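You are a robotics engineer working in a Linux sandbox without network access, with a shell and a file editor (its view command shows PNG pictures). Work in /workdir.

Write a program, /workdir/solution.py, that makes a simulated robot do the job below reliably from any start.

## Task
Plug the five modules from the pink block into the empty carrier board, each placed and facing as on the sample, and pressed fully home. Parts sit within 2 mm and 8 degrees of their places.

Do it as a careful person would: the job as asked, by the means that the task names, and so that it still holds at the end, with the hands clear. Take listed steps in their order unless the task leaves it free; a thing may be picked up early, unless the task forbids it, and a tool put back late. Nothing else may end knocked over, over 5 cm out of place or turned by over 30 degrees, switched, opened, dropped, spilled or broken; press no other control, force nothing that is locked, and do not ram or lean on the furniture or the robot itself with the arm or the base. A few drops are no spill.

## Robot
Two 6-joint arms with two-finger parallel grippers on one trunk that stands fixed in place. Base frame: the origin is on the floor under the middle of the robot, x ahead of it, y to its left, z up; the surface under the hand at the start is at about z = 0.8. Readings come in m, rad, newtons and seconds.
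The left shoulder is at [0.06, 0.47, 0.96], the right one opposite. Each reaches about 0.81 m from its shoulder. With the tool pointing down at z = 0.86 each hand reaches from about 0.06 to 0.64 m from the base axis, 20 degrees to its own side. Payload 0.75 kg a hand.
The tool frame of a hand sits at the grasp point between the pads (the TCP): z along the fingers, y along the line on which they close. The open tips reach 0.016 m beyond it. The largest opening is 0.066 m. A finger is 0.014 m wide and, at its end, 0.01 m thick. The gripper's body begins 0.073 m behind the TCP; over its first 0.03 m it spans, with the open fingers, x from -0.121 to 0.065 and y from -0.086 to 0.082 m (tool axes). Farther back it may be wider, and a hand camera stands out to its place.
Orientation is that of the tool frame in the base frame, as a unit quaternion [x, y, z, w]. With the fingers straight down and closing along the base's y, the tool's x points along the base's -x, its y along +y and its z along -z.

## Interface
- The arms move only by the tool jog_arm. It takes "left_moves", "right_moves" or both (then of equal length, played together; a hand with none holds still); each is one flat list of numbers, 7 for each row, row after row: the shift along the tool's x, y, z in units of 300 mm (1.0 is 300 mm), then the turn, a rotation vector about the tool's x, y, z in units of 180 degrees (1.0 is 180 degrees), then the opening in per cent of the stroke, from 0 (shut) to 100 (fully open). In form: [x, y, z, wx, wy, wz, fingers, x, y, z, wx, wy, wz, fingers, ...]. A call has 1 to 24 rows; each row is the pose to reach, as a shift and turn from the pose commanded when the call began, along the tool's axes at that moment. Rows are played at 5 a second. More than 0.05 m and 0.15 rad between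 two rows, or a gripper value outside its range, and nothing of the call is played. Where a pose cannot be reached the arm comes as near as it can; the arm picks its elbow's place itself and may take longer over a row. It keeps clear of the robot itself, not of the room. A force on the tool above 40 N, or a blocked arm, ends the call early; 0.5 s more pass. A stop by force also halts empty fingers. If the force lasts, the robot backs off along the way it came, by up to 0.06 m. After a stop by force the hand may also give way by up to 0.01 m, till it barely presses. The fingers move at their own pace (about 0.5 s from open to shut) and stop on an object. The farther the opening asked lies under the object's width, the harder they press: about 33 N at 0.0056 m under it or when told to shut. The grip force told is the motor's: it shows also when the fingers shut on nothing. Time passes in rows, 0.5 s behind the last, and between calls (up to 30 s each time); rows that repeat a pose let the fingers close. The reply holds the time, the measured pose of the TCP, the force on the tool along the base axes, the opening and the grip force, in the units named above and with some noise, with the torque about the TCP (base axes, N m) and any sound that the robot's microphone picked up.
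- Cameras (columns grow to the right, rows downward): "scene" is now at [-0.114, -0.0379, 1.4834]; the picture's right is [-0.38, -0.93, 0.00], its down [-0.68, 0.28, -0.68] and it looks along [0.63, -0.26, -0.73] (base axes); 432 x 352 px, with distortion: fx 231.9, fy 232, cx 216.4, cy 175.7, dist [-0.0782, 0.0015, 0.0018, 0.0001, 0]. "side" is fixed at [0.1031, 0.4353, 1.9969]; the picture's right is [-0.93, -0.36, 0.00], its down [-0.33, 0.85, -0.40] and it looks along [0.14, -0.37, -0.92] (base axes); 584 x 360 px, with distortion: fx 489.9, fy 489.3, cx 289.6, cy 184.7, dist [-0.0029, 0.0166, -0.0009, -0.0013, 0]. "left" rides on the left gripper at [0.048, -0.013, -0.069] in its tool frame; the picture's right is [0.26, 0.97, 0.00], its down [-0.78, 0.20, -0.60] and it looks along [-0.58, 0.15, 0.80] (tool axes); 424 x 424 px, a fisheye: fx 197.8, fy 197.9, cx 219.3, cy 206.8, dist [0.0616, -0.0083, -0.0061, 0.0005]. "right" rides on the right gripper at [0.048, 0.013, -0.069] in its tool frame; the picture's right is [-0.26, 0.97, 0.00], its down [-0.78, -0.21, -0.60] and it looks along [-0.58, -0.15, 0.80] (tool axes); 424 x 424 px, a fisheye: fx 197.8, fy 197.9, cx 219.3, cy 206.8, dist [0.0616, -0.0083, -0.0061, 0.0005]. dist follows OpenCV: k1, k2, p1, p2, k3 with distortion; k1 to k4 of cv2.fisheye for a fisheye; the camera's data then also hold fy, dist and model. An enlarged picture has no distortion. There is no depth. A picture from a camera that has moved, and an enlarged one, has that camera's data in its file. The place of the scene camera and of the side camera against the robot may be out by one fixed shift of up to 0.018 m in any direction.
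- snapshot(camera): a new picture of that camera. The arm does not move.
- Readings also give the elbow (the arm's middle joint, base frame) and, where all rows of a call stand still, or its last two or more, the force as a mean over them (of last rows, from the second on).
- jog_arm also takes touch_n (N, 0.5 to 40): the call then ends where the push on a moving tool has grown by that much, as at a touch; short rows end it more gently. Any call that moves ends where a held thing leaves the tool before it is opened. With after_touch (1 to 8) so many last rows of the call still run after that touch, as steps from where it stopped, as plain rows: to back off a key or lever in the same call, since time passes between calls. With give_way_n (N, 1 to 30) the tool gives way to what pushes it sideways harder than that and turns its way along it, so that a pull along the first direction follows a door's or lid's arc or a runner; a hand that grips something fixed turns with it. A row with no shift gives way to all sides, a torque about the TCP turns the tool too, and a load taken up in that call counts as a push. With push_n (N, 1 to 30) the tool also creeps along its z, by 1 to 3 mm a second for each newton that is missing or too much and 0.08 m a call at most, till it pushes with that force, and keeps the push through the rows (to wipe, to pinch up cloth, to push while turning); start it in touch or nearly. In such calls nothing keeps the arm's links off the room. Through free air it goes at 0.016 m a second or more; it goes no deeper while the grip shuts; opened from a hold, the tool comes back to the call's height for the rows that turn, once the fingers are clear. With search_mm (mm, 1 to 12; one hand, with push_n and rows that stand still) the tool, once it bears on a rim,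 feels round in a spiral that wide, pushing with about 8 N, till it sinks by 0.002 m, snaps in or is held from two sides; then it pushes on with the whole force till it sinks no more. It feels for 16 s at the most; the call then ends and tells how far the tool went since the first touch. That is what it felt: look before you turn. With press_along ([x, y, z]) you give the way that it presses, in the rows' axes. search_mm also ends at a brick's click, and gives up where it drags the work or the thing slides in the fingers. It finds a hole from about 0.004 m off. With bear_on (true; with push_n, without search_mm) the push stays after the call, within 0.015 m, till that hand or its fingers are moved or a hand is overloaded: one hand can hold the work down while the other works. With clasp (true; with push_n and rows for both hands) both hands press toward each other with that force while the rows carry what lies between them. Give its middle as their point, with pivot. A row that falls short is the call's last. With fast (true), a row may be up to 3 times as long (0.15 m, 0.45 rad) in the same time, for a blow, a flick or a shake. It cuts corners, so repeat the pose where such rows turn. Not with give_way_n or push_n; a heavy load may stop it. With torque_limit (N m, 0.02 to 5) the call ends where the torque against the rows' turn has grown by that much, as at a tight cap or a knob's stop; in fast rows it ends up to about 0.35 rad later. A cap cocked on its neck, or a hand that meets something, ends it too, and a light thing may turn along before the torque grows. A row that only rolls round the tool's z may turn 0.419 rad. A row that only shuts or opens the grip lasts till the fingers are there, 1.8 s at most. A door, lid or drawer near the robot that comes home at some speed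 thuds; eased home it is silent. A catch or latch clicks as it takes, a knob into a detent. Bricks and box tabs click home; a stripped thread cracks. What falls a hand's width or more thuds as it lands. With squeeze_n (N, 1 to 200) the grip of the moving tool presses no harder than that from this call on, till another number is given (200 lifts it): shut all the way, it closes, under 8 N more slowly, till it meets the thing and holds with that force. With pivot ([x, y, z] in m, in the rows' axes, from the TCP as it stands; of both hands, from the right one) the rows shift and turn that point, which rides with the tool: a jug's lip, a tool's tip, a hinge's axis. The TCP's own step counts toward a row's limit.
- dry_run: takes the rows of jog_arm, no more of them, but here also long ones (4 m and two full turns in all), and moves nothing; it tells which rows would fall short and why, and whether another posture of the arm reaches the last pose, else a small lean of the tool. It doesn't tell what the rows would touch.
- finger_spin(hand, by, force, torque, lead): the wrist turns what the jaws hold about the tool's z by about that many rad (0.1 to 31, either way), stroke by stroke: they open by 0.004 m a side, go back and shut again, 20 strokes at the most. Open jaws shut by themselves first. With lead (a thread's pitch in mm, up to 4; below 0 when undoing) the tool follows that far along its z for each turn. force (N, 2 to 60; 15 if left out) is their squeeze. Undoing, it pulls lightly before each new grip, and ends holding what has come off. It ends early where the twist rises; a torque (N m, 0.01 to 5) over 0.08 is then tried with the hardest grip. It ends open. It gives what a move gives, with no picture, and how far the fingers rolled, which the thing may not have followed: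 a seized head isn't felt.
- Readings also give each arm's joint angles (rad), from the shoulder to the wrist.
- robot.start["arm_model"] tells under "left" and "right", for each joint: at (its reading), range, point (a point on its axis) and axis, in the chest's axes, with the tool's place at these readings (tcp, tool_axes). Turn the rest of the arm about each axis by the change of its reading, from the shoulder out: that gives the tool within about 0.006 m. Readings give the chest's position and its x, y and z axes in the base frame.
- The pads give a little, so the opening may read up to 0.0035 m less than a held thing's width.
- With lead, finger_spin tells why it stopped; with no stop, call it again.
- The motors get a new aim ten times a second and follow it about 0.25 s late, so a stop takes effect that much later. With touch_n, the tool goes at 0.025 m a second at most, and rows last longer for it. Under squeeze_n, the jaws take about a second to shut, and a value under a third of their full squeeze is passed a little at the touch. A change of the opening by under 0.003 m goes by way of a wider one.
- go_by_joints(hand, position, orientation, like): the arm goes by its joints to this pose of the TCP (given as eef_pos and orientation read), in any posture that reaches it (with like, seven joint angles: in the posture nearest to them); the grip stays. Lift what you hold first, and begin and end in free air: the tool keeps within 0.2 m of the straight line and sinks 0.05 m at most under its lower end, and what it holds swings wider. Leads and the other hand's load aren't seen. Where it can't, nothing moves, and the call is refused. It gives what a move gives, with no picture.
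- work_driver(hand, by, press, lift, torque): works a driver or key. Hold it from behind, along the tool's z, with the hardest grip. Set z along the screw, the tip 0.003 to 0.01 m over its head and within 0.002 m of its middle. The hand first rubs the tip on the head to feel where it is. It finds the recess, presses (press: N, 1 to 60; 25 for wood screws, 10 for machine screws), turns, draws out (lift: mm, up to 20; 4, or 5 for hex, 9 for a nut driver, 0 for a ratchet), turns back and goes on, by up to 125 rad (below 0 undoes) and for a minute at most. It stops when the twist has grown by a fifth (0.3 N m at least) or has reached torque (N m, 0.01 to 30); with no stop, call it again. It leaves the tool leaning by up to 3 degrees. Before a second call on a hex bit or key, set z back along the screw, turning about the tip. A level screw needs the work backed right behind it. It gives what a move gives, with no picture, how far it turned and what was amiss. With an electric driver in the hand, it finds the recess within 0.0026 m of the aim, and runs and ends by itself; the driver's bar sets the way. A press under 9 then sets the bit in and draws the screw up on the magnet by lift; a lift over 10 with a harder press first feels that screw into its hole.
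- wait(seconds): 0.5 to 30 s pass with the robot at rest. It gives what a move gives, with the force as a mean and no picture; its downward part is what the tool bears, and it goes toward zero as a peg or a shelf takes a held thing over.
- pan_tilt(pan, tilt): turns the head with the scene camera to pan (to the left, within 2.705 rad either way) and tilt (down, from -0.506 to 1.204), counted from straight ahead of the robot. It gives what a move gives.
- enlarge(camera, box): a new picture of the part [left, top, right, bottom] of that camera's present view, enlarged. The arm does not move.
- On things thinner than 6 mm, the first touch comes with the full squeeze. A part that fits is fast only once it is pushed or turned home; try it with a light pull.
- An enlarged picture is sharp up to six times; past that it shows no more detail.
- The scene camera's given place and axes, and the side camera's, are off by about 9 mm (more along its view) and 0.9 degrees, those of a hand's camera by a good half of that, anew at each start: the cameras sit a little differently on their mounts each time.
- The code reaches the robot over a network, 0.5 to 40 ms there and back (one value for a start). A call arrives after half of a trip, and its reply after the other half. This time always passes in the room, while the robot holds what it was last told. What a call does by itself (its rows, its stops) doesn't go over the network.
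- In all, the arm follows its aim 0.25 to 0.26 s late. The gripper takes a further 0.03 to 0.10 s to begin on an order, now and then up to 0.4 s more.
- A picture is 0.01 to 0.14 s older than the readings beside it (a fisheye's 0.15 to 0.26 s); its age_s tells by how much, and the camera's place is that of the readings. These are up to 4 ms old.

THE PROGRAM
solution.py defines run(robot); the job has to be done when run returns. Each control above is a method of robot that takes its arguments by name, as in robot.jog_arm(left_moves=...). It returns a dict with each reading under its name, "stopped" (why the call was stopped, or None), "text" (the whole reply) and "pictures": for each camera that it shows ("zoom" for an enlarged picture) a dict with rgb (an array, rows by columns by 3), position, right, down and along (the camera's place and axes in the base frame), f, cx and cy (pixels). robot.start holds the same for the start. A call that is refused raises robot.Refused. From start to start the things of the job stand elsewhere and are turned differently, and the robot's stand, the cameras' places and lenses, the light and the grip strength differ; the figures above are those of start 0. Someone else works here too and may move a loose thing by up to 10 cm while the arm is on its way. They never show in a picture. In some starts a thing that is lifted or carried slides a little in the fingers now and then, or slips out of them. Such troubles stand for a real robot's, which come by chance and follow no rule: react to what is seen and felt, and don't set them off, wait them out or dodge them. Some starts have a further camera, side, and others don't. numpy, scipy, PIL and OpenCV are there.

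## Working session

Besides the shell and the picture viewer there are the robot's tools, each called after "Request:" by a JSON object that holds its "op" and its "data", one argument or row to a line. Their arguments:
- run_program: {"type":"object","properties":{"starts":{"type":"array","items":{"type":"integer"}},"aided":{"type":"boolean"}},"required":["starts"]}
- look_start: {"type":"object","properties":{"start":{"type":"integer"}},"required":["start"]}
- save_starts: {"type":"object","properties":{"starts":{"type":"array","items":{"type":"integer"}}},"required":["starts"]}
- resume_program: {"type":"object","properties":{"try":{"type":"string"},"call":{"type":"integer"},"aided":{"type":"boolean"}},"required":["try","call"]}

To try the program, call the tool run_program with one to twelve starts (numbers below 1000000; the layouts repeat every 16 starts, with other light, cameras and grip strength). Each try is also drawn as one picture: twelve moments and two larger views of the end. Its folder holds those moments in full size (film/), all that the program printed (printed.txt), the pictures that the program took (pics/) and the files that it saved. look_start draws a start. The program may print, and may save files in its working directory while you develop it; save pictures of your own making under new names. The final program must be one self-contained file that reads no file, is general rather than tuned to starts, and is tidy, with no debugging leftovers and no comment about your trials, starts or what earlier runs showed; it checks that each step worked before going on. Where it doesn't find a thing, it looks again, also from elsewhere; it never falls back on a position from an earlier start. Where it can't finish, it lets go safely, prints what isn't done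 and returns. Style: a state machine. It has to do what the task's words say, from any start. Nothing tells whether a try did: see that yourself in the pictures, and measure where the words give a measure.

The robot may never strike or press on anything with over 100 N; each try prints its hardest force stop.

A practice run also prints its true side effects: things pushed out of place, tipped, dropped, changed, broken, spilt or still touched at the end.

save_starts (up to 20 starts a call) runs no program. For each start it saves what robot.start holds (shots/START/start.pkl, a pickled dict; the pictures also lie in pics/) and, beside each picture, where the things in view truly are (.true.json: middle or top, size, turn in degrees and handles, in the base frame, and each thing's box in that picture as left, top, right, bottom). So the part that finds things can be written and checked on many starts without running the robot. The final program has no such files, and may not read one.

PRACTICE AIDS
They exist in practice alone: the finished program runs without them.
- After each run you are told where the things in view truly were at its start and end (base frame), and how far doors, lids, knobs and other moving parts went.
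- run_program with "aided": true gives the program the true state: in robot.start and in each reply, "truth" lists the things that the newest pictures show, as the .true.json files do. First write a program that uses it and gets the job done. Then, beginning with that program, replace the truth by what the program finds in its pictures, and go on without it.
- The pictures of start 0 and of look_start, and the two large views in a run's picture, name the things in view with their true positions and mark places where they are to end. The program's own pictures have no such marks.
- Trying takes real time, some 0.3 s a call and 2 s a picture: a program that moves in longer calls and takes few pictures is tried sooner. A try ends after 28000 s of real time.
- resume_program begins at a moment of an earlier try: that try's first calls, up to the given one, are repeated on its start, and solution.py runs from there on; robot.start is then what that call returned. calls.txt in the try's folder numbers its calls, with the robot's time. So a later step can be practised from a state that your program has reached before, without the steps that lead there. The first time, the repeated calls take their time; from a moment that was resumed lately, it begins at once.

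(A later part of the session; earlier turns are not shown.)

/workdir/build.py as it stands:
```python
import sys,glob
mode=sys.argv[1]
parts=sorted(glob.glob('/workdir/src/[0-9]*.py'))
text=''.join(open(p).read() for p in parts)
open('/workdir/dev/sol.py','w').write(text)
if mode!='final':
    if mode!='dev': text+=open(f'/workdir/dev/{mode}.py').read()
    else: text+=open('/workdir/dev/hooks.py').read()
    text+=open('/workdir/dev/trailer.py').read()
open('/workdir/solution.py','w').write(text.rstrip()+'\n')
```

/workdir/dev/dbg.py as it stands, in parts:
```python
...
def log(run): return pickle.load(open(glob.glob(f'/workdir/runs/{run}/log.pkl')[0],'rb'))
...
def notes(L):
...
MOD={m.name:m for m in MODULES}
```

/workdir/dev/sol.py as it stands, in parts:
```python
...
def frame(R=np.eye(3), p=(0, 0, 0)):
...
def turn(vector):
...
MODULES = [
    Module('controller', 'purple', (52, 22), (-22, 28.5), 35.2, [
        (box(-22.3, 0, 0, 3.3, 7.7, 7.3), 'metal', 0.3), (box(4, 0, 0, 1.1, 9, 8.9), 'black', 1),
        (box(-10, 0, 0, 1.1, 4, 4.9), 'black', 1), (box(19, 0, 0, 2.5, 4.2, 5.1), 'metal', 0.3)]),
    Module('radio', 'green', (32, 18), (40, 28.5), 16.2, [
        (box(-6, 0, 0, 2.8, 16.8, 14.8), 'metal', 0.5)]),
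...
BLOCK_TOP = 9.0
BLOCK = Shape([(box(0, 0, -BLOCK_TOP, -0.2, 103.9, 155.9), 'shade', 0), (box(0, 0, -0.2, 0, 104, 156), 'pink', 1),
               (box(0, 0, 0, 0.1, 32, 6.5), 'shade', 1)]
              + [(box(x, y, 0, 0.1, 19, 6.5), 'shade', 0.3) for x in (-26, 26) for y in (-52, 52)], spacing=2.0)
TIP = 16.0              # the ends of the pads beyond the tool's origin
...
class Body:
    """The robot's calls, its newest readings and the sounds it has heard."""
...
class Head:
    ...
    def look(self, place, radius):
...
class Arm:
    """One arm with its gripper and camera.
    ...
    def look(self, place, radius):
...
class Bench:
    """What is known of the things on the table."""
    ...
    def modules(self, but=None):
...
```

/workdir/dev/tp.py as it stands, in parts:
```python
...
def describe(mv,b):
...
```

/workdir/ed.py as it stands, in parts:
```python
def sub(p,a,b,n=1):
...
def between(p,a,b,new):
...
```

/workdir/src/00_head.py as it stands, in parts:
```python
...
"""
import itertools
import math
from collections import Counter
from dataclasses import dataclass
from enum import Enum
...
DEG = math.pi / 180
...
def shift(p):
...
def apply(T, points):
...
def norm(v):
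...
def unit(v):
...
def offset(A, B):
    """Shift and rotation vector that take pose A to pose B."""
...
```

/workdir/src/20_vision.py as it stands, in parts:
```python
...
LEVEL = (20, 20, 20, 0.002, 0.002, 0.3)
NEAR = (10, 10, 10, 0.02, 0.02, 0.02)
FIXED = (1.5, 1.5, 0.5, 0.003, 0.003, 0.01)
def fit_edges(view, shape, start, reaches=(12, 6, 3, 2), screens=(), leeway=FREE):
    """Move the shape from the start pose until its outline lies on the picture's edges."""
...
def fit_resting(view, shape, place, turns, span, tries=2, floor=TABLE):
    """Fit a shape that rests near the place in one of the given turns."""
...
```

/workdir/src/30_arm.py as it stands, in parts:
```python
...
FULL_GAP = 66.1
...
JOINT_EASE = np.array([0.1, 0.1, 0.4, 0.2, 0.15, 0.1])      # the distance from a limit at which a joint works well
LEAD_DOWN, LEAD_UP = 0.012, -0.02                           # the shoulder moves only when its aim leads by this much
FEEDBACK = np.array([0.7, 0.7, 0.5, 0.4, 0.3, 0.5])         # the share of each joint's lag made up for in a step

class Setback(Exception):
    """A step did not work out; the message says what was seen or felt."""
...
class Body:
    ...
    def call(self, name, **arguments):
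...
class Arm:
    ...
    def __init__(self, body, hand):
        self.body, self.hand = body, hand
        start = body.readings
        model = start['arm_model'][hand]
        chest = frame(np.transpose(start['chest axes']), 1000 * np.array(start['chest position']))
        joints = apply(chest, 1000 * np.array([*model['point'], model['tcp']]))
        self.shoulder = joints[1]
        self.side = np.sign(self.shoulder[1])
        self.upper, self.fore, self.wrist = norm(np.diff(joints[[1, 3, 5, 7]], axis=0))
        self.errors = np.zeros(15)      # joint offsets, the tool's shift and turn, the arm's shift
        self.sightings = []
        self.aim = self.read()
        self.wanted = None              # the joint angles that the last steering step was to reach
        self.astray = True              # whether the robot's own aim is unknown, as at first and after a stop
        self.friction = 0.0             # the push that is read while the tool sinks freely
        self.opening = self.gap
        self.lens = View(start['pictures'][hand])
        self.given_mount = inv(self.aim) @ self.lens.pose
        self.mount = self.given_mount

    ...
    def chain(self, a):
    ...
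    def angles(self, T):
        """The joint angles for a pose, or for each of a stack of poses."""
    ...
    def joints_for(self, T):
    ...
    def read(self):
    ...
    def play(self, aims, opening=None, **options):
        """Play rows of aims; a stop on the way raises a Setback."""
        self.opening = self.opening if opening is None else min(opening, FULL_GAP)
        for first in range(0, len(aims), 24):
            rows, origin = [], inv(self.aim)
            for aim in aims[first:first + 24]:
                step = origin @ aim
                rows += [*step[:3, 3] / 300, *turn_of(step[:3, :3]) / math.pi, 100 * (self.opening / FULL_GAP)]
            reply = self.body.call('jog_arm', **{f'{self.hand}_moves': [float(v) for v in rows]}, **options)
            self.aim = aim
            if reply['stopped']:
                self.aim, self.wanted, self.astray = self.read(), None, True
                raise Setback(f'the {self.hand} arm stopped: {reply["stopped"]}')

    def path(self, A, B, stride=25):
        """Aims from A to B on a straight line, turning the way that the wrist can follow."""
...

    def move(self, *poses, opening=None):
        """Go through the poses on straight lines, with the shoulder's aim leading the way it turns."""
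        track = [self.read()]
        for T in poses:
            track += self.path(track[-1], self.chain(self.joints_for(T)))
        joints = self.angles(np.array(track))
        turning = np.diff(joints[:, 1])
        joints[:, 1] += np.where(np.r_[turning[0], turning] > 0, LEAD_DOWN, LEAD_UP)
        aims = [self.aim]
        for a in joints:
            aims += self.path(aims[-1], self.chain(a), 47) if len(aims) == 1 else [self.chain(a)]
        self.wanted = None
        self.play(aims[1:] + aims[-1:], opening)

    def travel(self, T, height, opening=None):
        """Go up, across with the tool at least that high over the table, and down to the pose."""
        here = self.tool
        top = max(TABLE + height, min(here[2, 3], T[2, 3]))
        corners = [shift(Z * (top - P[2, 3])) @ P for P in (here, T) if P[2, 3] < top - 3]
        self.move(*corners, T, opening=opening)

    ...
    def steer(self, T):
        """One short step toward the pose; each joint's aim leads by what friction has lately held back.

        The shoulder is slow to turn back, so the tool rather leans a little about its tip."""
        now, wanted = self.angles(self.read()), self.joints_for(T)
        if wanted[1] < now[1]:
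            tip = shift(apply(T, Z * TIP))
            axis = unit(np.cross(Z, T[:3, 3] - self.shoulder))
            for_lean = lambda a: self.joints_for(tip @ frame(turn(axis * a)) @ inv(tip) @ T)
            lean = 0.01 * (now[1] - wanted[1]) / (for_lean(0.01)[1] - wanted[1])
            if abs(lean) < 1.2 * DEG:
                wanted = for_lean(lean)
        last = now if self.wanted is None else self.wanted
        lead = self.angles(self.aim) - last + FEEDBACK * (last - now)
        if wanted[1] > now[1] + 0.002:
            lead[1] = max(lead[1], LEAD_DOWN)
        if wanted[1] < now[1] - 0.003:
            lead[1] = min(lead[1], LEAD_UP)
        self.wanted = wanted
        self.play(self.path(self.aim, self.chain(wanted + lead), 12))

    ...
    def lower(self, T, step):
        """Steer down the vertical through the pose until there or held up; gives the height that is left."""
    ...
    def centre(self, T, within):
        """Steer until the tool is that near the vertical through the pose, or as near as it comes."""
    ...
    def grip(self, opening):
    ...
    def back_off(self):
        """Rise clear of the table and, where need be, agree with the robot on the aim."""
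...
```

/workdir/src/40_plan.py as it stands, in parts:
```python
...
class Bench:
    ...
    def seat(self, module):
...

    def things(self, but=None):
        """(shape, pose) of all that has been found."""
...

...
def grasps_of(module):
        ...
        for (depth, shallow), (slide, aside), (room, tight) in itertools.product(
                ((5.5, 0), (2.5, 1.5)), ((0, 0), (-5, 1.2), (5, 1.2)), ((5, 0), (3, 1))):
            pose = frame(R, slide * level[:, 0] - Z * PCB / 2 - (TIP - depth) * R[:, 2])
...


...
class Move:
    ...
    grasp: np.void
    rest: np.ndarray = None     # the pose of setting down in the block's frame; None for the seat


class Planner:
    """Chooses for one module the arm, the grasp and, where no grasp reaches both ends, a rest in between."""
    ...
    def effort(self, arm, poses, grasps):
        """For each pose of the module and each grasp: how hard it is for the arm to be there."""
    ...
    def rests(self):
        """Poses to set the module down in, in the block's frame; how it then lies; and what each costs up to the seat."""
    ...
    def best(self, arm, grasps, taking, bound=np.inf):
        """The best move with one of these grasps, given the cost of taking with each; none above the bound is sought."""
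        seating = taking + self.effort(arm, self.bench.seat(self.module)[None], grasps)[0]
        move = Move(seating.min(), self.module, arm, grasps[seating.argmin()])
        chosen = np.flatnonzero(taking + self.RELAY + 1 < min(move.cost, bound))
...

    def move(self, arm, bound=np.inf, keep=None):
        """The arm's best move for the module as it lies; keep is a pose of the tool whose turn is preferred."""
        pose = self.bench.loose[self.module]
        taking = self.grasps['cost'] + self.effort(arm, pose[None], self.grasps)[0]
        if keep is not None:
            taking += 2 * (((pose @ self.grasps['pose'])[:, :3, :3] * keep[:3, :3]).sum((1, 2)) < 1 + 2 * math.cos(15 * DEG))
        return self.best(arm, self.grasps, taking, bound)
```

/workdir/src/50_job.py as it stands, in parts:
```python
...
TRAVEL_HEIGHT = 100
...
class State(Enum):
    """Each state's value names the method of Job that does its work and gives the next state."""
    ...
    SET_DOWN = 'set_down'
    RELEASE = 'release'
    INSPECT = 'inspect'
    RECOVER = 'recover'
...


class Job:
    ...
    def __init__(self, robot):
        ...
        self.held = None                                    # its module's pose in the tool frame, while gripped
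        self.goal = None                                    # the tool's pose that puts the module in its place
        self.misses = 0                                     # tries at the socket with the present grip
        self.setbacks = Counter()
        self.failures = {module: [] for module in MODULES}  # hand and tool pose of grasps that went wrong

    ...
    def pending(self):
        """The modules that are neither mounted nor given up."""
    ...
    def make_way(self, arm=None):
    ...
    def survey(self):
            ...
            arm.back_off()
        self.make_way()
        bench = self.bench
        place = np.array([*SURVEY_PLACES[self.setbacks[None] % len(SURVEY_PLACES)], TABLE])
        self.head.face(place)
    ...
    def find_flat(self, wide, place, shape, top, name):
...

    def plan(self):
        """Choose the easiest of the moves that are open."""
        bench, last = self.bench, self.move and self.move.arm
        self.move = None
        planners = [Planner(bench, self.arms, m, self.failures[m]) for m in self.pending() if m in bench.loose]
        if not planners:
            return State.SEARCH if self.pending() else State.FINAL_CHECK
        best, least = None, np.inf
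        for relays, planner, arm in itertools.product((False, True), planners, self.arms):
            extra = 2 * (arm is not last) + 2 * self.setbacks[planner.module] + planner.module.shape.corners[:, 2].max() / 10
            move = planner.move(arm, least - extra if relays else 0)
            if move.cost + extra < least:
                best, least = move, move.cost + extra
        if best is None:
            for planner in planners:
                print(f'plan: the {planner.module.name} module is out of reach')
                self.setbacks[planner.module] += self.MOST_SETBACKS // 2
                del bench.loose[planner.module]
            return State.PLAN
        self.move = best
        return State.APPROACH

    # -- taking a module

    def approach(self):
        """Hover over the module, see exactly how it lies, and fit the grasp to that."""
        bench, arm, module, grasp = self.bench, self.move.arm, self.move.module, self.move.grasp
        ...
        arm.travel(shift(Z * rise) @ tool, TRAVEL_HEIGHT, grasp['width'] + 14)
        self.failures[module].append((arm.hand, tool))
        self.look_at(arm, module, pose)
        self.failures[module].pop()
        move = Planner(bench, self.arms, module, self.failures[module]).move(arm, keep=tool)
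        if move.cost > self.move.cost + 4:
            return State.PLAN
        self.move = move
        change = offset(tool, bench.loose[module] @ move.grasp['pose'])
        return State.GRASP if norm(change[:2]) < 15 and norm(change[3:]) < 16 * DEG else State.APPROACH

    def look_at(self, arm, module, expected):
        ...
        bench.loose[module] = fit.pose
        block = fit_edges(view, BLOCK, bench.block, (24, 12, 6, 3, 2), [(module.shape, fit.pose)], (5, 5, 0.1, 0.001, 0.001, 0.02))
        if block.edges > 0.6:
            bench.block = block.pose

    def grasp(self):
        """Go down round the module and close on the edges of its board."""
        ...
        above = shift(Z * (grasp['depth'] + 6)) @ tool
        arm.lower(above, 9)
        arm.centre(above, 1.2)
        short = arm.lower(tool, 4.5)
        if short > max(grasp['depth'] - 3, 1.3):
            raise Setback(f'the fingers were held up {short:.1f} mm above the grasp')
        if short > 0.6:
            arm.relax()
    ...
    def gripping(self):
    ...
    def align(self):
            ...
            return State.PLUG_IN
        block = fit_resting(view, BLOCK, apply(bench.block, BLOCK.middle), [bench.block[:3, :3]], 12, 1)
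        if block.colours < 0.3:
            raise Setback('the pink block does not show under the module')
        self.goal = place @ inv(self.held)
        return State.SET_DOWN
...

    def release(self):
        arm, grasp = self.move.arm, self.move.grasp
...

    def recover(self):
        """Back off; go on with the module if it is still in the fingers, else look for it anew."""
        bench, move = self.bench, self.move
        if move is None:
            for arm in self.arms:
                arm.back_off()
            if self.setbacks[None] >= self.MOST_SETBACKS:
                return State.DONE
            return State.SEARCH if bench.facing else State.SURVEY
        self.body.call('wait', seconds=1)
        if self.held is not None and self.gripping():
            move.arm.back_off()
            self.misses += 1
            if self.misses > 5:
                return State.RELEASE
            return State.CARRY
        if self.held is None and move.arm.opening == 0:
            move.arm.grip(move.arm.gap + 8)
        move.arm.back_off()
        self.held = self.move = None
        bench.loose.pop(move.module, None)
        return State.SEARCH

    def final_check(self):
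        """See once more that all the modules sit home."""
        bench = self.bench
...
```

```bash
cd /workdir/dev; python3 leads.py 012_start1 0-400 | grep ' move ' | awk '{print}' | sed 's/q-J \[[^]]*\]//' | cut -c1-140
```

```text
3 l 14 move lead [14  2 -3 -3  2 18] dq [ 774 -344  710    4 -367  770]  bend 1.75 [1.8, -1.8, 7.8]
4 r 19 move lead [ -5 -26  -6   0   8 -11] dq [-902 -957 1240    0 -293 -894]  bend 1.75 [13.0, 2.1, 2.7]
17 l 11 move lead [ -3  -4 -18   1  -1   3] dq [-484  481 -294   -4 -163 -485]  bend 1.46 [-12.1, 9.2, -2.1]
19 l 3 move lead [ -2 -35 -12   2   2   2] dq [-1 -1 -6 -1 -4  1]  bend 1.45 [-2.5, 2.8, -9.1]
21 l 8 move lead [ -6 -27   1   6  -4  -3] dq [-222 -313  412   11 -377  295]  bend 1.86 [10.0, -9.2, 3.0]
23 l 24 move lead [  3  -7 -10   2  -1   7] dq [ 143  432 -469  -60  316 2621]  bend 1.39 [-14.4, 9.4, -3.1]
24 l 2 move lead [ 4 -9 -8  1  1  7] dq [  4  21 -26   1  15 111]  bend 1.37 [-14.2, 10.0, -3.1]
26 l 24 move lead [ -2  -4 -17  -4   6  -1] dq [ -130    21   -12    -5     4 -2646]  bend 1.36 [-12.2, 12.5, -3.2]
27 l 21 move lead [ -3  -5 -15   1   3  -6] dq [ -110    26   -58   -10    22 -2295]  bend 1.30 [-10.8, 14.3, -4.2]
29 l 18 move lead [  5 -20  -8  -1   8   4] dq [ 781 -743  515    8  197 2350]  bend 1.81 [8.1, -2.6, 0.3]
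30 r 11 move lead [  4   0 -17  -2  -3   7] dq [ 491  482 -298    1 -156  483]  bend 1.45 [-11.8, -9.0, -2.9]
32 r 3 move lead [  3 -32 -13  -2   0   6] dq [ 1  0 -3  0 -3  1]  bend 1.45 [-2.0, 0.0, -5.9]
34 r 17 move lead [  6  -4 -18  -2   0   0] dq [  529   245  -342    18  -155 -1038]  bend 1.11 [-7.0, -15.9, -2.2]
36 r 17 move lead [  2 -10  -5   0 -13  -7] dq [   71   226  -183   -64  -297 -1489]  bend 0.93 [-7.9, -19.4, 1.1]
38 r 12 move lead [  3 -41   7  -2  -3   8] dq [  -6 -686  495    8  167 1025]  bend 1.42 [6.0, 15.9, 4.2]
40 r 12 move lead [ -5  -4 -13   4   2  -8] dq [ -165   212  -360    89   166 -1215]  bend 1.06 [-10.7, -15.8, -9.8]
42 r 24 move lead [  3  -5 -11  -1 -11   9] dq [ 324  255 -112 -179 -123 2856]  bend 0.95 [-4.4, -19.8, -5.9]
43 r 2 move lead [  1   1 -18   0  -3   2] dq [ 13   9  -8  -9  -9 130]  bend 0.94 [-2.8, -17.8, -2.7]
45 r 24 move lead [ -6  10 -21  -2   4  -1] dq [-1274  -822   898    93   422  -778]  bend 1.84 [-10.4, -0.1, -5.7]
46 r 1 move lead [ -1  10 -18  -2   4   0] dq [-5  0 -2  0  0 -1]  bend 1.84 [-10.4, 0.9, -7.2]
47 l 8 move lead [-3  1  4 -2 -7  5] dq [-232   15  388    1 -391  281]  bend 2.20 [2.6, 0.6, 7.2]
49 l 22 move lead [ -4   2   3  10  -5 -13] dq [ -375  -112   183   367  -518 -2726]  bend 2.38 [1.5, -0.1, 7.8]
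51 l 19 move lead [  0  -2 -15   2   4   1] dq [ 613  111 -564 -371  912 2447]  bend 1.82 [-10.5, 0.0, -7.8]
53 l 22 move lead [-3  0 -9  2  2 -4] dq [-628 1142 -965   -2 -186 1327]  bend 0.85 [4.1, -4.4, 4.7]
58 l 13 move lead [ 9 -3  1 -2 -1  5] dq [  31 -509  811   -2 -287 -340]  bend 1.69 [2.6, -1.4, 5.8]
60 l 4 move lead [ 1 -4  2  1 -2  3] dq [ -3   3  20  25 -37 -25]  bend 1.71 [3.1, -1.1, 6.2]
70 l 4 move lead [  0 -38 -18  -4  13   3] dq [  0 -68 -28   2 120   2]  bend 1.70 [-2.4, 1.9, -9.2]
72 l 13 move lead [-4  1 -2 -3 -2 -1] dq [-394  107 -119  -25    6  -90]  bend 1.58 [3.0, -4.3, 5.4]
78 l 10 move lead [ 4 -5  1  0 -2  3] dq [ 267 -178  183    0   13  -21]  bend 1.77 [-0.3, -1.8, 4.6]
87 l 4 move lead [  1 -33 -16  -4   7   4] dq [ -1 -75 -34   5 131  -6]  bend 1.76 [-2.3, 1.9, -9.3]
89 l 18 move lead [-3 -4 -4  4 -4 -7] dq [-424  574 -902   34  123 -853]  bend 0.86 [3.6, -5.6, 5.3]
91 l 4 move lead [  1  -2 -27   0  11  -1] dq [   9   94 -134  -13  147   17]  bend 0.72 [-10.3, 27.5, -1.3]
98 l 24 move lead [  3 -35   4   2  -3  -8] dq [  334  -643   989    30  -198 -1872]  bend 1.70 [9.1, -12.3, -2.6]
99 l 7 move lead [ 4 -2  3  5 -1 -2] dq [ 125  -59  153   27  -70 -426]  bend 1.85 [1.9, -2.9, 6.9]
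112 l 4 move lead [  3 -32 -13  -3   2   6] dq [ -3 -82 -36  -3 140   6]  bend 1.83 [-1.0, 1.8, -9.8]
114 l 24 move lead [ -6   2 -24   0   9   1] dq [-360  284 -515  -58  178 1909]  bend 1.31 [-7.2, 16.1, -2.1]
115 l 9 move lead [-1 -8  2 -2 -4 -1] dq [ -76  195 -186   -1  -37  570]  bend 1.13 [1.4, -4.9, 5.8]
117 l 22 move lead [ 3  4 -8 -1 -3 -3] dq [    4    -8     3    -4     7 -1544]  bend 1.13 [1.7, -5.6, 5.8]
124 l 14 move lead [ 1 -2 -3  0  1  5] dq [ 389 -256  363   12  -96  643]  bend 1.52 [-2.0, 2.1, 3.4]
126 l 24 move lead [ -1  -5 -16  -1   5   7] dq [-190  176 -360    3  210 2082]  bend 1.16 [-10.5, 17.1, -1.1]
127 l 11 move lead [-1 -5  4  0 -8  4] dq [ -59  138 -171    1   27  809]  bend 0.98 [3.2, -4.3, 5.5]
135 l 4 move lead [  0 -47 -15  -3   2   0] dq [  0 -30 -38   2 108   1]  bend 0.98 [-2.8, 3.3, -9.4]
137 l 24 move lead [  1 -45  -4  -3   2  -6] dq [    0   -41   -41    -7    82 -2287]  bend 0.93 [6.4, -12.0, -3.4]
138 l 24 move lead [-1 -3 -1  1 -6 -8] dq [    3    12    89   -15  -133 -2401]  bend 1.02 [3.1, -6.0, 5.6]
139 l 1 move lead [-1 -4 -1  1 -5 -8] dq [ 0  1  1  0 -1  0]  bend 1.02 [3.2, -5.1, 4.5]
145 l 24 move lead [  2 -42   2  -1  -1   5] dq [ 178 -251  339    4  -76 2440]  bend 1.39 [10.0, -13.5, -2.4]
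146 l 10 move lead [ 0  0 -8  0  2 -4] dq [ 85 -45 131  -1 -92 953]  bend 1.52 [-3.7, 3.4, 3.0]
148 l 4 move lead [ -6  -3   2   4  -7 -10] dq [-34 -12  47  98 -83 -88]  bend 1.57 [7.0, -6.7, 10.2]
164 l 4 move lead [  0 -37 -19   0   7  -1] dq [  0 -62 -28  -9 117  16]  bend 1.55 [-2.5, 1.1, -9.4]
166 l 15 move lead [-1 -1 -1 -3 -4  1] dq [ -28  131 -163  -77   41  901]  bend 1.39 [3.3, -3.0, 6.7]
168 l 4 move lead [ -3   2 -19   5  -1  -8] dq [ -2  34 -23  10  34 -56]  bend 1.36 [-8.6, 9.8, 3.0]
175 l 4 move lead [  1 -46 -11  -3   5   1] dq [ -1 -42 -29   2 100   4]  bend 1.32 [-1.8, 3.1, -8.4]
176 l 24 move lead [ 13 -23   0  -2   4   8] dq [  650  -837   484   -29   316 -1529]  bend 1.81 [9.6, -3.6, 2.6]
177 l 3 move lead [  3 -23  -2  -1   2  -6] dq [125 -34  -2  -6  43 -91]  bend 1.81 [10.0, -2.6, 3.4]
179 l 19 move lead [-3 -2 -3  5  1 -3] dq [ -756   844  -418    -3  -454 -1453]  bend 1.39 [4.3, -3.0, 6.4]
181 l 4 move lead [ -2  -3 -14   1   0  -3] dq [-15  43 -34  42  47 -63]  bend 1.35 [-9.1, 11.1, 2.7]
188 l 15 move lead [  4  -2 -13  -5   3   3] dq [  58  320 -502 -470  647  869]  bend 0.85 [-5.7, 5.3, 3.8]
190 l 4 move lead [ 1 -4  3  1 -3  5] dq [-12   3   1  33 -30  19]  bend 0.85 [6.9, -5.3, 8.6]
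197 l 4 move lead [  1 -47 -16  -8   6  -7] dq [ -1 -35 -22   2  87 -33]  bend 0.83 [-3.5, 3.7, -8.2]
199 l 22 move lead [-2 -7  9  0 -8 -2] dq [ -178  -334   490   389  -625 -1781]  bend 1.32 [3.7, -3.0, 6.0]
206 l 24 move lead [  0 -39   3   5  -4   6] dq [  78 -176  177    3   19 2311]  bend 1.54 [9.7, -13.9, -3.4]
207 l 10 move lead [ 0 -4  2  1 -4 -1] dq [ 34 -21  93   7 -74 893]  bend 1.63 [-0.3, -1.0, 4.9]
209 l 4 move lead [-4  2 -7  0  5 -4] dq [ -5   1  24  26 -40 -16]  bend 1.65 [1.4, 1.2, 4.8]
221 l 4 move lead [  2 -39  -9  -2  -2   3] dq [ -2 -63 -38  -1 131   2]  bend 1.62 [-1.0, 1.7, -8.9]
223 l 11 move lead [  3 -31   5   4  -9  -7] dq [  81 -342  274    6 -200 -446]  bend 1.89 [9.0, -11.5, 1.3]
225 l 24 move lead [ -2  -3 -15  -3   4  -7] dq [  -15   348  -442   -36   358 -2502]  bend 1.45 [-9.6, 12.9, -3.2]
226 l 3 move lead [-1 -2 -1 -4 -7 -3] dq [  -1   31  -12    0  -14 -113]  bend 1.44 [3.0, -2.9, 6.3]
228 l 24 move lead [  3 -32   5   3  -8   5] dq [  19 -301  386   29 -320 2399]  bend 1.82 [10.0, -12.1, 0.6]
229 l 24 move lead [  1 -24   4   2 -10   1] dq [  46 -295  397   24 -382 2638]  bend 2.22 [8.3, -9.6, -0.6]
230 l 4 move lead [ 2  6  0  2 -7 -1] dq [  4   1  49   3 -69 221]  bend 2.27 [0.4, -2.0, 8.9]
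232 l 11 move lead [  4  -2 -11  -1  -5  -4] dq [ 103  563 -770  -58  746 -368]  bend 1.50 [-10.5, 7.6, 1.0]
234 l 24 move lead [  3 -23  -2   1   8  -6] dq [  349  -540   289     7   224 -1922]  bend 1.79 [11.8, -5.1, 3.1]
235 l 9 move lead [  3 -18  -4  -4   5   0] dq [ 223 -136   20    2  113 -653]  bend 1.81 [10.5, -2.7, 3.2]
237 l 18 move lead [ 3 -1  3 -7 -8  7] dq [-691  718 -233  -30 -551  835]  bend 1.58 [3.3, -2.4, 6.3]
239 l 5 move lead [ -3  -2 -15   5   3  -3] dq [ -57  108 -138  128  200 -113]  bend 1.44 [-11.6, 12.6, 0.1]
248 l 8 move lead [ 2 -2  0  1 -2 -5] dq [  82 -113  143 -202 -163  248]  bend 1.58 [1.2, -3.3, 6.1]
250 l 4 move lead [-2 -2  0  2 -4 -1] dq [-15  -1  25  44 -45 -16]  bend 1.60 [2.7, -0.6, 7.3]
258 l 4 move lead [  0 -39 -15  -2   8   1] dq [  0 -61 -32   7 119  -9]  bend 1.58 [-2.1, 1.7, -9.3]
260 l 11 move lead [ -2 -32   4   5  -7  -7] dq [ -41 -366  308   80 -127 -647]  bend 1.89 [11.1, -9.0, 0.4]
262 l 14 move lead [ -4 -19 -12   2  -1  -6] dq [ 731 -331  -77  -35  665 -296]  bend 1.82 [-2.1, -0.8, -10.1]
```

```bash
cd /workdir; cat ed.py; python3 - <<'E'
from ed import *
A='src/30_arm.py'
sub(A,"LEAD_DOWN, LEAD_UP = 0.012, -0.02                           # the shoulder moves only when its aim leads by this much\n",
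"USUAL_LEADS = np.array([[-0.003, -0.035, -0.014, 0, 0, 0],  # how far a joint's aim lies from it as it turns back\n                        [0.003, -0.004, 0.001, 0, 0, 0]])   # and as it turns forward\n")
sub(A,"        self.friction = 0.0 ","        self.leads = USUAL_LEADS.copy()\n        self.friction = 0.0 ")
sub(A,"        self.opening = self.opening if opening is None else min(opening, FULL_GAP)\n","        self.opening = min(self.opening if opening is None else opening, FULL_GAP)\n")
between(A,"    def move(self, *poses, opening=None):","    def travel(",'''    def move(self, *poses, opening=None):
        """Go through the poses on straight lines, each big joint's aim leading the way that it turns."""
        track = [self.read()]
        for T in poses:
            track += self.path(track[-1], self.chain(self.joints_for(T)))
        joints = self.angles(np.array(track))
        turning = np.diff(joints, axis=0)
        joints += np.where(np.vstack([turning[0], turning]) > 0, self.leads[1], self.leads[0])
        aims = self.path(self.aim, self.chain(joints[0]), 47) + [self.chain(a) for a in joints[1:]]
        self.wanted = None
        self.play(aims + aims[-1:], opening)
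        lead = self.angles(self.aim) - self.angles(self.read())
        for joint, turned in enumerate(turning[-1, :3]):
            if abs(turned) > 0.012:
                self.leads[int(turned > 0), joint] += 0.4 * (lead[joint] - self.leads[int(turned > 0), joint])

''')
sub(A,"max(lead[1], LEAD_DOWN)","max(lead[1], self.leads[1, 1] - 0.002)")
sub(A,"min(lead[1], LEAD_UP)","min(lead[1], self.leads[0, 1] + 0.002)")

P='src/40_plan.py'
sub(P,"((0, 0), (-5, 1.2), (5, 1.2))","((0, 0), (-5, 1.2), (5, 1.2), (-9, 4), (9, 4))")
sub(P,'''    def things(self, but=None):''','''    def without_others(self, module):
        """The bench as it will be if this module is left to the last."""
        later = copy.copy(self)
        later.loose = {module: self.loose[module]}
        later.mounted = {m: m.seat(self.facing[m]) for m in MODULES if m is not module}
        return later

    def things(self, but=None):''')
sub(P,"    rest: np.ndarray = None     # the pose of setting down in the block's frame; None for the seat","    rest: np.ndarray = None     # the pose of setting down in the block's frame; None for the seat")
between(P,"    def move(self, arm, bound=np.inf, keep=None):",None,'''    def move(self, arm, bound=np.inf, keep=None):
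        """The arm's best move for the module as it lies; keep is a pose of the tool whose turn is preferred."""
        pose = self.bench.loose[self.module]
        taking = self.grasps['cost'] + self.effort(arm, pose[None], self.grasps)[0]
        if keep is not None:
            taking += 2 * (((pose @ self.grasps['pose'])[:, :3, :3] * keep[:3, :3]).sum((1, 2)) < 1 + 2 * math.cos(15 * DEG))
        return self.best(arm, self.grasps, taking, bound)

    def easiest(self):
        """The best move of either arm; direct ones are tried first, as they rule out most of the rests."""
        move = min((self.move(arm, 0) for arm in self.arms), key=lambda move: move.cost)
        for arm in self.arms:
            move = min(move, self.move(arm, move.cost), key=lambda move: move.cost)
        return move
''')
sub('src/00_head.py',"import itertools\n","import copy\nimport itertools\n")

J='src/50_job.py'
between(J,"    def plan(self):","    # -- taking a module",'''    def plan(self):
        """Choose the next move: an easy one, but first those that mounted neighbours would hinder; tall modules last."""
        bench, last = self.bench, self.move and self.move.arm
        self.move, ranks = None, []
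        for module in self.pending():
            if module not in bench.loose:
                continue
            move = Planner(bench, self.arms, module, self.failures[module]).easiest()
            rank = move.cost + 2 * (move.arm is not last) + 2 * self.setbacks[module] + module.shape.corners[:, 2].max() / 10
            if np.isfinite(move.cost) and any(norm(bench.seat(m)[:2, 3] - bench.loose[module][:2, 3]) < 80
                                              for m in self.pending() if m is not module):
                later = Planner(bench.without_others(module), self.arms, module, self.failures[module]).easiest()
                rank -= 3 * np.clip(later.cost - move.cost, 0, 30)
            ranks.append((rank, move))
        if not ranks:
            return State.SEARCH if self.pending() else State.FINAL_CHECK
        rank, move = min(ranks, key=lambda pair: pair[0])
        if np.isinf(rank):
            print(f'plan: the {move.module.name} module is out of reach')
            self.setbacks[move.module] += self.MOST_SETBACKS // 2
            del bench.loose[move.module]
            return State.PLAN
        self.move = move
        return State.APPROACH

''')
sub(J,'''        move = Planner(bench, self.arms, module, self.failures[module]).move(arm, keep=tool)
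        if move.cost > self.move.cost + 4:
            return State.PLAN
        self.move = move
        change = offset(tool, bench.loose[module] @ move.grasp['pose'])
        return State.GRASP if norm(change[:2]) < 15 and norm(change[3:]) < 16 * DEG else State.APPROACH
''','''        self.looks += 1
        move = Planner(bench, self.arms, module, self.failures[module]).move(arm, keep=tool)
        if np.isinf(move.cost) or move.cost > self.move.cost + 4 * self.looks:
            return State.PLAN
        self.move = move
        change = offset(tool, bench.loose[module] @ move.grasp['pose'])
        near = norm(change[:2]) < 15 and norm(change[3:]) < 16 * DEG
        return State.GRASP if near or self.looks > 3 else State.APPROACH
''')
sub(J,'''        arm.lower(above, 9)
        arm.centre(above, 1.2)
        short = arm.lower(tool, 4.5)
        if short > max(grasp['depth'] - 3, 1.3):
            raise Setback(f'the fingers were held up {short:.1f} mm above the grasp')
''','''        if arm.lower(above, 9) > 2:
            raise Setback('the fingers were held up above the module')
        arm.centre(above, 1.2)
        short = arm.lower(tool, 4.5)
        if short > max(grasp['depth'] - 3, 1.3):
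            raise Setback(f'the fingers were held up {short:.1f} mm above the grasp')
''')
sub(J,"        self.failures[module].append((arm.hand, tool))\n        arm.opening =","        self.failures[module].append((arm.hand, tool))\n        self.looks = 0\n        arm.opening =")
sub(J,"        self.misses = 0\n        del self.bench","        self.origin, self.misses = arm.tool, 0\n        del self.bench")
sub(J,"        self.goal = None   ","        self.origin = None                                  # the tool's pose when it took the module\n        self.goal = None   ")
sub(J,"        self.misses = 0                                     # tries at the socket with the present grip\n","        self.looks = 0                                      # hovers since the last try at a grasp\n        self.misses = 0                                     # setbacks with the present grip\n")
sub(J,"    RELEASE = 'release'\n","    PUT_BACK = 'put_back'\n    RELEASE = 'release'\n")
sub(J,'''    def release(self):''','''    def put_back(self):
        """Give up this grip: stand the module where it was taken from."""
        arm = self.move.arm
        arm.travel(shift(Z * 20) @ self.origin, TRAVEL_HEIGHT)
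        arm.lower(self.origin, 4)
        self.release()
        return self.start_over()

    def release(self):''')
between(J,"    def recover(self):","    def final_check(self):",'''    def recover(self):
        """Back off; go on with the module if it is still in the fingers, else look for it anew."""
        if self.move is None:
            for arm in self.arms:
                arm.back_off()
            if self.setbacks[None] >= self.MOST_SETBACKS:
                return State.DONE
            return State.SEARCH if self.bench.facing else State.SURVEY
        arm = self.move.arm
        self.body.call('wait', seconds=1)
        if self.held is not None and self.gripping():
            arm.back_off()
            self.misses += 1
            return State.CARRY if self.misses < (4 if self.move.rest is None else 2) else State.PUT_BACK
        if arm.opening == 0:
            arm.grip(arm.gap + 8)
        arm.back_off()
        return self.start_over()

    def start_over(self):
        self.bench.loose.pop(self.move.module, None)
        self.held = self.move = None
        return State.SEARCH

''')
sub(J,'''        try:
            self.make_way()
''','''        try:
            if self.held is not None:
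                self.put_back()
            self.make_way()
''')
E
python3 build.py dev; cd dev; cat tp.py; cat layouts.py
```

```text
def sub(p,a,b,n=1):
    p='/workdir/'+p;s=open(p).read();assert s.count(a)>=1,('missing',a);assert n==0 or s.count(a)==n,('count',s.count(a),a);open(p,'w').write(s.replace(a,b))
def between(p,a,b,new):
    p='/workdir/'+p;s=open(p).read();i=s.index(a);j=s.index(b,i+1) if b else len(s);open(p,'w').write(s[:i]+new+s[j:])
from dbg import *
from layouts import layout
import sys
def bench_of(s):
    d=layout(s);b=Bench();c=1000*np.array(d['pink antistatic block']['centre']);R=turn(-Z*np.pi/2)
    if s==13:c[0]=428
    if s==15:c[:2]=378,-16
    b.carrier=frame(R,(c[0]-6,c[1]+146,812));b.sample=shift((0,170,0))@b.carrier
    t=d['pink antistatic block'];b.block=frame(turn(Z*t['yaw']*DEG),(*1000*np.array(t['centre'][:2]),809))
    for m in MODULES:
        t=[t for n,t in d.items() if m.name in n and 'module' in n][0];b.facing[m]=0
        R=turn(Z*t['yaw']*DEG)@turn(X*t.get('tilt',0)*DEG);z=1000*t['foot_top_z'][0]+m.shape.height(R)
        b.loose[m]=frame(R,np.array([*1000*np.array(t['centre'][:2]),z])-R@m.shape.middle)
    return b
def describe(mv,b):
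    G=mv.grasp['pose'];P=b.loose[mv.module];Q=b.seat(mv.module) if mv.rest is None else b.block@mv.rest
    ax='Y' if abs(G[1,1])>.5 else 'X';f=lambda T:'%d/%.2f'%(angle(T[:3,2],-Z)/DEG*np.sign(T[2,0]+1e-6),mv.arm.joints_for(T)[2])
    return '%s %s%s c%.1f g%.1f %s>%s %s'%(mv.module.colour[:3],mv.arm.hand[0].upper(),ax,mv.cost,mv.grasp['cost'],f(P@G),f(Q@G),'' if mv.rest is None else 'REST%d'%(angle(mv.rest[:3,2],Z)/DEG))
if __name__=='__main__':
  for s in (map(int,sys.argv[1:]) if sys.argv[1:] else range(16)):
    class R:start=pickle.load(open(f'/workdir/shots/{s}/start.pkl','rb'))
    body=Body(R);arms=[Arm(body,h) for h in('left','right')];b=bench_of(s);out=[];t0=time.time()
    for k in range(12):
        if not b.loose:break
        mv=min((mv for m in b.loose for mv in Planner(b,arms,m,[]).moves()),key=lambda mv:mv.cost)
        out.append(describe(mv,b))
        if not np.isfinite(mv.cost):break
        if mv.rest is None: del b.loose[mv.module];b.mounted[mv.module]=mv.module.seat()
        else:
            P=b.block@mv.rest
            if 10<angle(P[:3,2],Z)/DEG<20:P=frame(turn(Z*heading(P)),(*P[:2,3],821))
            b.loose[mv.module]=P
    print(s,'%.0fs'%(time.time()-t0),' | '.join(out),flush=True)
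import json,glob,pickle,numpy as np
def layout(s):
    d={}
    for f in glob.glob(f'/workdir/shots/{s}/pics/*.true.json'):
        j=json.load(open(f))
        for t in (j if isinstance(j,list) else j.get('things',j)): d[t['name']]=t
    return d
if __name__=='__main__':
    for n,t in layout(0).items(): print(n,(1000*np.array(t.get('centre',t.get('top',[0])))).round().astype(int),(1000*np.array(t.get('size',[0]))).round().astype(int),t.get('yaw'))
    for s in range(16):
        d=layout(s);st=pickle.load(open(f'/workdir/shots/{s}/start.pkl','rb'))
        print(s,end=' ')
        for k in('pink','purple c','green radio','blue screen','yellow key','red thumb','parts tray','brush'):
            t=[t for n,t in d.items() if k in n]
            if not t: print(k[:3],'-',end=' | ');continue
            t=t[0];c=(1000*np.array(t['centre'])).round().astype(int)
            print(k[:3],c[0],c[1],int(t.get('yaw',0)),('T%d'%t['tilt'] if t.get('tilt') else ''),end='| ')
        print()
```

```bash
cd /workdir; python3 - <<'E'
from ed import *
J='src/50_job.py'
sub(J,'''        block = fit_resting(view, BLOCK, apply(bench.block, BLOCK.middle), [bench.block[:3, :3]], 12, 1)
        if block.colours < 0.3:
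            raise Setback('the pink block does not show under the module')
''','''        if not self.follow_block(view):
            raise Setback('the pink block does not show under the module')
''')
sub(J,'''        block = fit_edges(view, BLOCK, bench.block, (24, 12, 6, 3, 2), [(module.shape, fit.pose)], (5, 5, 0.1, 0.001, 0.001, 0.02))
        if block.edges > 0.6:
            bench.block = block.pose
''','''        view.screens.append((module.shape, fit.pose))
        self.follow_block(view)

    def follow_block(self, view):
        """Correct the pink block's pose by its edges, as it gets nudged; tells whether they showed."""
        fit = fit_edges(view, BLOCK, self.bench.block, (24, 12, 6, 3, 2), leeway=SLIDING)
        if fit.edges > 0.55:
            self.bench.block = fit.pose
        return fit.edges > 0.55
''')
sub('src/20_vision.py',"NEAR = (10,","SLIDING = (5, 5, 0.1, 0.001, 0.001, 0.02)\nNEAR = (10,")
sub(J,'''        self.make_way()
        row = unit(''','''        self.make_way()
        view = self.head.look(bench.block[:3, 3], 200)
        if fit_edges(view, BLOCK, bench.block, (5, 3, 2), bench.modules(), SLIDING).edges < 0.5:
            with suppress(Setback):
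                bench.block = self.find_flat(view, bench.block[:3, 3] - Z * BLOCK_TOP, BLOCK, BLOCK_TOP, 'pink block')
        row = unit(''')
sub('src/00_head.py',"from dataclasses","from contextlib import suppress\nfrom dataclasses")
s=open('dev/tp.py').read()
i=s.index("    for k in range(12):");j=s.index("        if mv.rest is None: del")
s=s[:i]+'''    job=Job(R);job.bench=b
    for k in range(14):
        if not b.loose:break
        if job.plan() is not State.APPROACH:out.append('STUCK');break
        mv=job.move;out.append(describe(mv,b))
'''+s[j:]
open('dev/tp.py','w').write(s)
E
python3 build.py dev; cd dev; python3 tp.py
```

```text
0 12s yel RY c1.7 g0.0 18/0.82>18/1.00  | blu LY c3.0 g1.5 0/0.96>0/1.24  | gre RY c5.5 g2.2 18/1.47>18/0.78  | pur RY c5.7 g0.0 0/1.76>0/1.03 REST0 | pur LY c0.7 g0.0 -12/0.90>-12/1.34  | red RY c5.7 g0.0 29/1.28>29/0.67 
1 15s pur LY c0.0 g0.0 0/0.87>0/1.69  | gre LX c1.0 g1.0 0/1.15>0/1.49  | blu LY c3.0 g1.5 0/1.58>0/1.76  | red LY c0.7 g0.0 -12/0.90>-12/1.77  | yel LX c61.7 g6.5 2/1.36>-36/1.10 REST0 | yel LY c0.0 g0.0 0/1.32>0/1.61 
2 29s gre LX c1.0 g1.0 0/1.41>0/1.10  | blu LY c2.5 g1.5 -6/0.94>-6/1.52  | yel RY c2.9 g0.0 24/1.64>24/0.82  | pur RY c6.2 g0.0 12/0.74>11/0.93 REST0 | pur LY c0.0 g0.0 0/0.89>0/1.36  | red RY c5.2 g0.0 -6/1.58>-6/0.88 REST0 | red LY c0.0 g0.0 0/0.89>0/1.60 
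3 3s yel RY c0.0 g0.0 0/1.92>0/1.17  | pur RY c0.7 g0.0 11/0.90>12/0.85  | gre RX c1.0 g1.0 0/0.99>0/0.95  | blu RY c1.4 g0.0 6/0.76>6/1.05  | red RY c0.5 g0.0 6/2.06>6/0.77 
4 24s blu LX c6.2 g3.7 -12/0.91>-12/1.05  | pur RX c9.7 g1.0 -12/1.70>-12/0.90 REST0 | pur LY c3.0 g0.0 -24/0.81>-24/1.04  | gre RX c11.9 g1.0 -12/0.74>-12/0.90 REST0 | gre LY c4.7 g0.0 -24/0.81>-24/0.77  | red LY c11.7 g1.5 -36/0.51>-36/1.46  | yel RY c16.6 g0.0 -36/0.75>-36/0.66 REST0 | yel LY c3.3 g0.0 -24/0.75>-24/1.02 
5 14s blu LY c0.0 g0.0 0/0.86>0/1.39  | yel LY c0.0 g0.0 0/1.36>0/1.18  | red LY c0.0 g0.0 0/0.91>0/1.57  | pur RY c3.8 g0.0 24/1.67>24/0.70  | gre RY c6.9 g0.0 -12/0.82>-12/1.26 REST0 | gre LX c1.2 g1.0 6/0.88>6/0.97 
6 20s pur RY c2.4 g0.0 18/1.65>18/0.71  | blu RX c3.8 g2.0 -6/1.56>-6/0.80  | gre RY c5.1 g1.5 0/1.51>0/0.68  | red RY c7.4 g0.0 -12/0.85>-12/1.12 REST0 | red RY c1.6 g0.0 18/1.52>18/0.84  | yel LY c18.3 g1.2 -24/1.04>-39/0.68 REST14 | yel RY c0.0 g0.0 0/1.29>0/0.97 
7 12s yel RY c0.0 g0.0 0/1.91>0/0.90  | blu RY c0.7 g0.0 12/1.78>12/0.89  | pur LY c1.8 g1.0 6/0.77>6/0.77  | red RY c2.2 g0.0 -18/1.05>-18/0.73  | gre LY c9.5 g0.0 -18/0.72>-18/0.72 REST0 | gre RX c1.7 g1.0 -6/1.17>-6/0.75 
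8 39s blu LY c0.0 g0.0 0/1.02>0/1.05  | gre RY c6.4 g0.0 29/2.02>29/0.74  | pur RY c7.7 g0.0 -12/0.76>-12/0.85 REST0 | pur LY c1.7 g0.0 -18/0.81>-18/1.21  | yel LY c8.9 g0.0 -17/0.75>-18/0.82 REST0 | yel RY c1.9 g0.0 18/0.86>18/0.77  | red RY c6.7 g0.0 0/1.50>0/0.81 REST0 | red LY c1.6 g0.0 -18/0.87>-18/1.48 
9 42s gre RY c6.4 g0.0 29/1.12>29/0.74  | blu RY c9.8 g1.5 0/1.28>0/0.80 REST0 | blu LY c1.6 g0.0 -18/0.87>-18/1.33  | yel LX c11.6 g1.0 -24/0.84>-24/0.83 REST0 | yel LY c2.7 g0.0 -18/0.68>-18/1.15  | pur LY c16.2 g5.5 -36/0.49>-36/1.43  | red RX c22.6 g1.0 29/1.24>-31/1.10 REST40 | red RX c9.7 g1.0 22/1.09>-18/1.24 REST0 | red LY c1.6 g0.0 -18/0.87>-18/0.95 
10 18s pur LY c0.0 g0.0 0/0.84>0/1.36  | blu LY c0.9 g0.0 12/0.79>12/1.27  | gre LX c2.4 g2.2 -6/1.10>-6/1.21  | yel RY c2.9 g0.0 24/0.99>24/0.82  | red RY c6.5 g0.0 -12/0.71>-12/0.99 REST0 | red LY c0.0 g0.0 0/0.90>0/1.60 
11 6s gre LX c1.1 g1.0 0/1.38>0/0.82  | blu LY c1.1 g0.0 -11/0.75>-12/1.37  | pur LY c3.8 g0.0 24/0.76>24/0.71  | yel LY c5.4 g0.0 -29/0.68>-29/1.43  | red LX c15.7 g3.2 -36/0.50>-36/1.86 
12 3s red LX c4.0 g2.5 0/1.31>0/1.90  | blu LY c0.0 g0.0 0/1.33>0/1.76  | yel LY c0.0 g0.0 0/1.22>0/1.61  | gre LX c1.4 g1.0 0/1.71>0/1.49  | pur LX c3.1 g1.0 -18/0.73>-18/1.89 
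13 13s blu LX c5.6 g2.5 -6/0.83>-6/1.35  | pur LY c0.0 g0.0 0/0.92>0/1.15  | gre LX c1.0 g1.0 0/1.09>0/0.86  | yel RY c5.1 g0.0 30/1.44>29/0.72  | red RY c15.4 g0.0 -36/0.54>-36/0.92 REST0 | red LY c0.6 g0.0 -6/0.75>-6/1.50 
14 32s red LX c5.6 g2.5 -18/0.86>-18/1.48  | gre LX c1.8 g1.0 -12/1.05>-12/0.81  | yel LY c4.9 g0.0 -29/0.73>-29/1.32  | pur RY c6.7 g0.0 0/1.33>0/0.81 REST0 | pur LY c1.6 g0.0 -18/0.85>-18/1.21  | blu RY c11.7 g0.0 -29/0.72>-29/0.87 REST0 | blu LY c1.7 g0.0 -18/0.81>-18/1.33 
15 27s gre LX c1.2 g1.0 -6/1.49>-6/1.19  | red LY c1.2 g1.0 -6/0.83>-6/1.67  | pur RY c5.2 g0.0 0/1.69>0/0.87 REST0 | pur LY c0.2 g0.0 -6/0.88>-6/1.43  | blu RX c6.9 g1.0 11/1.02>12/1.12 REST0 | blu LY c0.2 g0.0 -6/0.88>-6/1.36  | yel LX c39.0 g7.5 26/1.36>-12/0.96 REST0 | yel LY c0.0 g0.0 0/0.91>0/1.26 
```

```bash
cd /workdir/dev; cat > t1.py <<'E'
from dbg import *
from tp import describe
L=log('012_start1')
fits=[k for t,k,_,_ in notes(L) if t=='fit']
P=[k['pose'] for k in fits if k['name']=='yellow' and k['who']=='identify'][3]
blk=[k['pose'] for k in fits if k['name']=='block' and k['edges']>0.97][-2]
class R:start=L[0][2]
body=Body(R);arms=[Arm(body,h) for h in('left','right')]
b=Bench();b.carrier=frame(turn(-Z*np.pi/2),(346.7,200.9,812));b.sample=shift((0,170,0))@b.carrier;b.block=frame(turn(Z*88.8*DEG),(345.7,46.5,809))
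m=MOD['keypad'];b.facing={k:0 for k in MODULES};b.loose[m]=P
print(P, apply(P,m.shape.corners)[:,2].min())
for bb in (b,b.without_others(m)):
    pl=Planner(bb,arms,m,[]);print(describe(pl.easiest(),bb))
    for arm in arms:
        e=pl.effort(arm,P[None],pl.grasps)[0];t=e+pl.grasps['cost']
        for i in np.argsort(t)[:5]:
            g=pl.grasps[i];T=P@g['pose'];print(arm.hand,'%.1f %.1f'%(t[i],e[i]),'Y' if abs(g['pose'][1,1])>.5 else 'X',g['room'],g['depth'],T[:3,2],apply(T,Z*TIP))
E
python3 t1.py
```

```text
[[ -0.66  -0.59  -0.47 374.13]
 [  0.75  -0.52  -0.41 116.97]
 [ -0.    -0.62   0.79 810.7 ]
 [  0.     0.     0.     1.  ]] 799.4431879150047
yel LX c10.4 g6.5 8/1.33>-29/1.90 
left 7.4 0.9 X 5.0 2.5 [ 0.03  0.02 -1.  ] [379.89 122.01 813.14]
left 7.4 0.9 X 5.0 2.5 [ 0.03  0.02 -1.  ] [379.89 122.01 813.14]
left 7.6 1.1 X 5.0 2.5 [-0.05 -0.05 -1.  ] [379.7  121.84 813.14]
left 7.6 1.1 X 5.0 2.5 [-0.05 -0.05 -1.  ] [379.7  121.84 813.14]
left 8.1 1.6 X 5.0 2.5 [ 0.11  0.09 -0.99] [380.09 122.18 813.16]
right 35.3 28.8 X 5.0 2.5 [ 0.4   0.35 -0.85] [380.83 122.82 813.52]
right 35.3 28.8 X 5.0 2.5 [ 0.4   0.35 -0.85] [380.83 122.82 813.52]
right 35.7 29.2 X 5.0 2.5 [ 0.33  0.29 -0.9 ] [380.65 122.67 813.4 ]
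right 35.7 29.2 X 5.0 2.5 [ 0.33  0.29 -0.9 ] [380.65 122.67 813.4 ]
right 36.3 28.8 X 3.0 2.5 [ 0.4   0.35 -0.85] [380.83 122.82 813.52]
yel LX c34.4 g3.7 2/1.33>-36/1.09 REST0
left 26.2 22.5 X 5.0 2.5 [ 0.03  0.02 -1.  ] [377.53 119.94 810.67]
left 26.2 22.5 X 5.0 2.5 [ 0.03  0.02 -1.  ] [377.53 119.94 810.67]
left 27.1 23.4 X 5.0 2.5 [-0.05 -0.05 -1.  ] [377.33 119.77 810.67]
left 27.1 23.4 X 5.0 2.5 [-0.05 -0.05 -1.  ] [377.33 119.77 810.67]
left 27.1 22.4 X 3.0 2.5 [ 0.03  0.02 -1.  ] [377.53 119.94 810.67]
right 44.6 40.9 X 5.0 2.5 [ 0.4   0.35 -0.85] [378.46 120.75 811.05]
right 44.6 40.9 X 5.0 2.5 [ 0.4   0.35 -0.85] [378.46 120.75 811.05]
right 47.1 43.6 X 3.0 2.5 [ 0.4   0.35 -0.85] [375.51 118.16 807.96]
right 47.4 43.9 X 3.0 2.5 [ 0.4   0.35 -0.85] [375.51 118.16 807.96]
right 47.7 44.0 X 5.0 2.5 [ 0.47  0.41 -0.79] [378.62 120.89 811.2 ]
```

```bash
cd /workdir; python3 - <<'E'
from ed import *
P='src/40_plan.py'
sub(P,"(-9, 4), (9, 4))","(-9, 3), (9, 3))")
sub(P,'''        seating = taking + self.effort(arm, self.bench.seat(self.module)[None], grasps)[0]
''','''        lever = norm(grasps['pose'][:, :2, 3] + grasps['pose'][:, :2, 2] * (TIP - grasps['depth'][:, None]))
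        seating = taking + self.effort(arm, self.bench.seat(self.module)[None], grasps)[0] + (lever / 3.3)**2
''')
E
python3 build.py dev; cd dev; python3 t1.py | grep yel
```

```text
yel LX c14.4 g5.5 8/1.33>-29/1.09 REST0
yel LX c34.4 g3.7 2/1.33>-36/1.09 REST0
```

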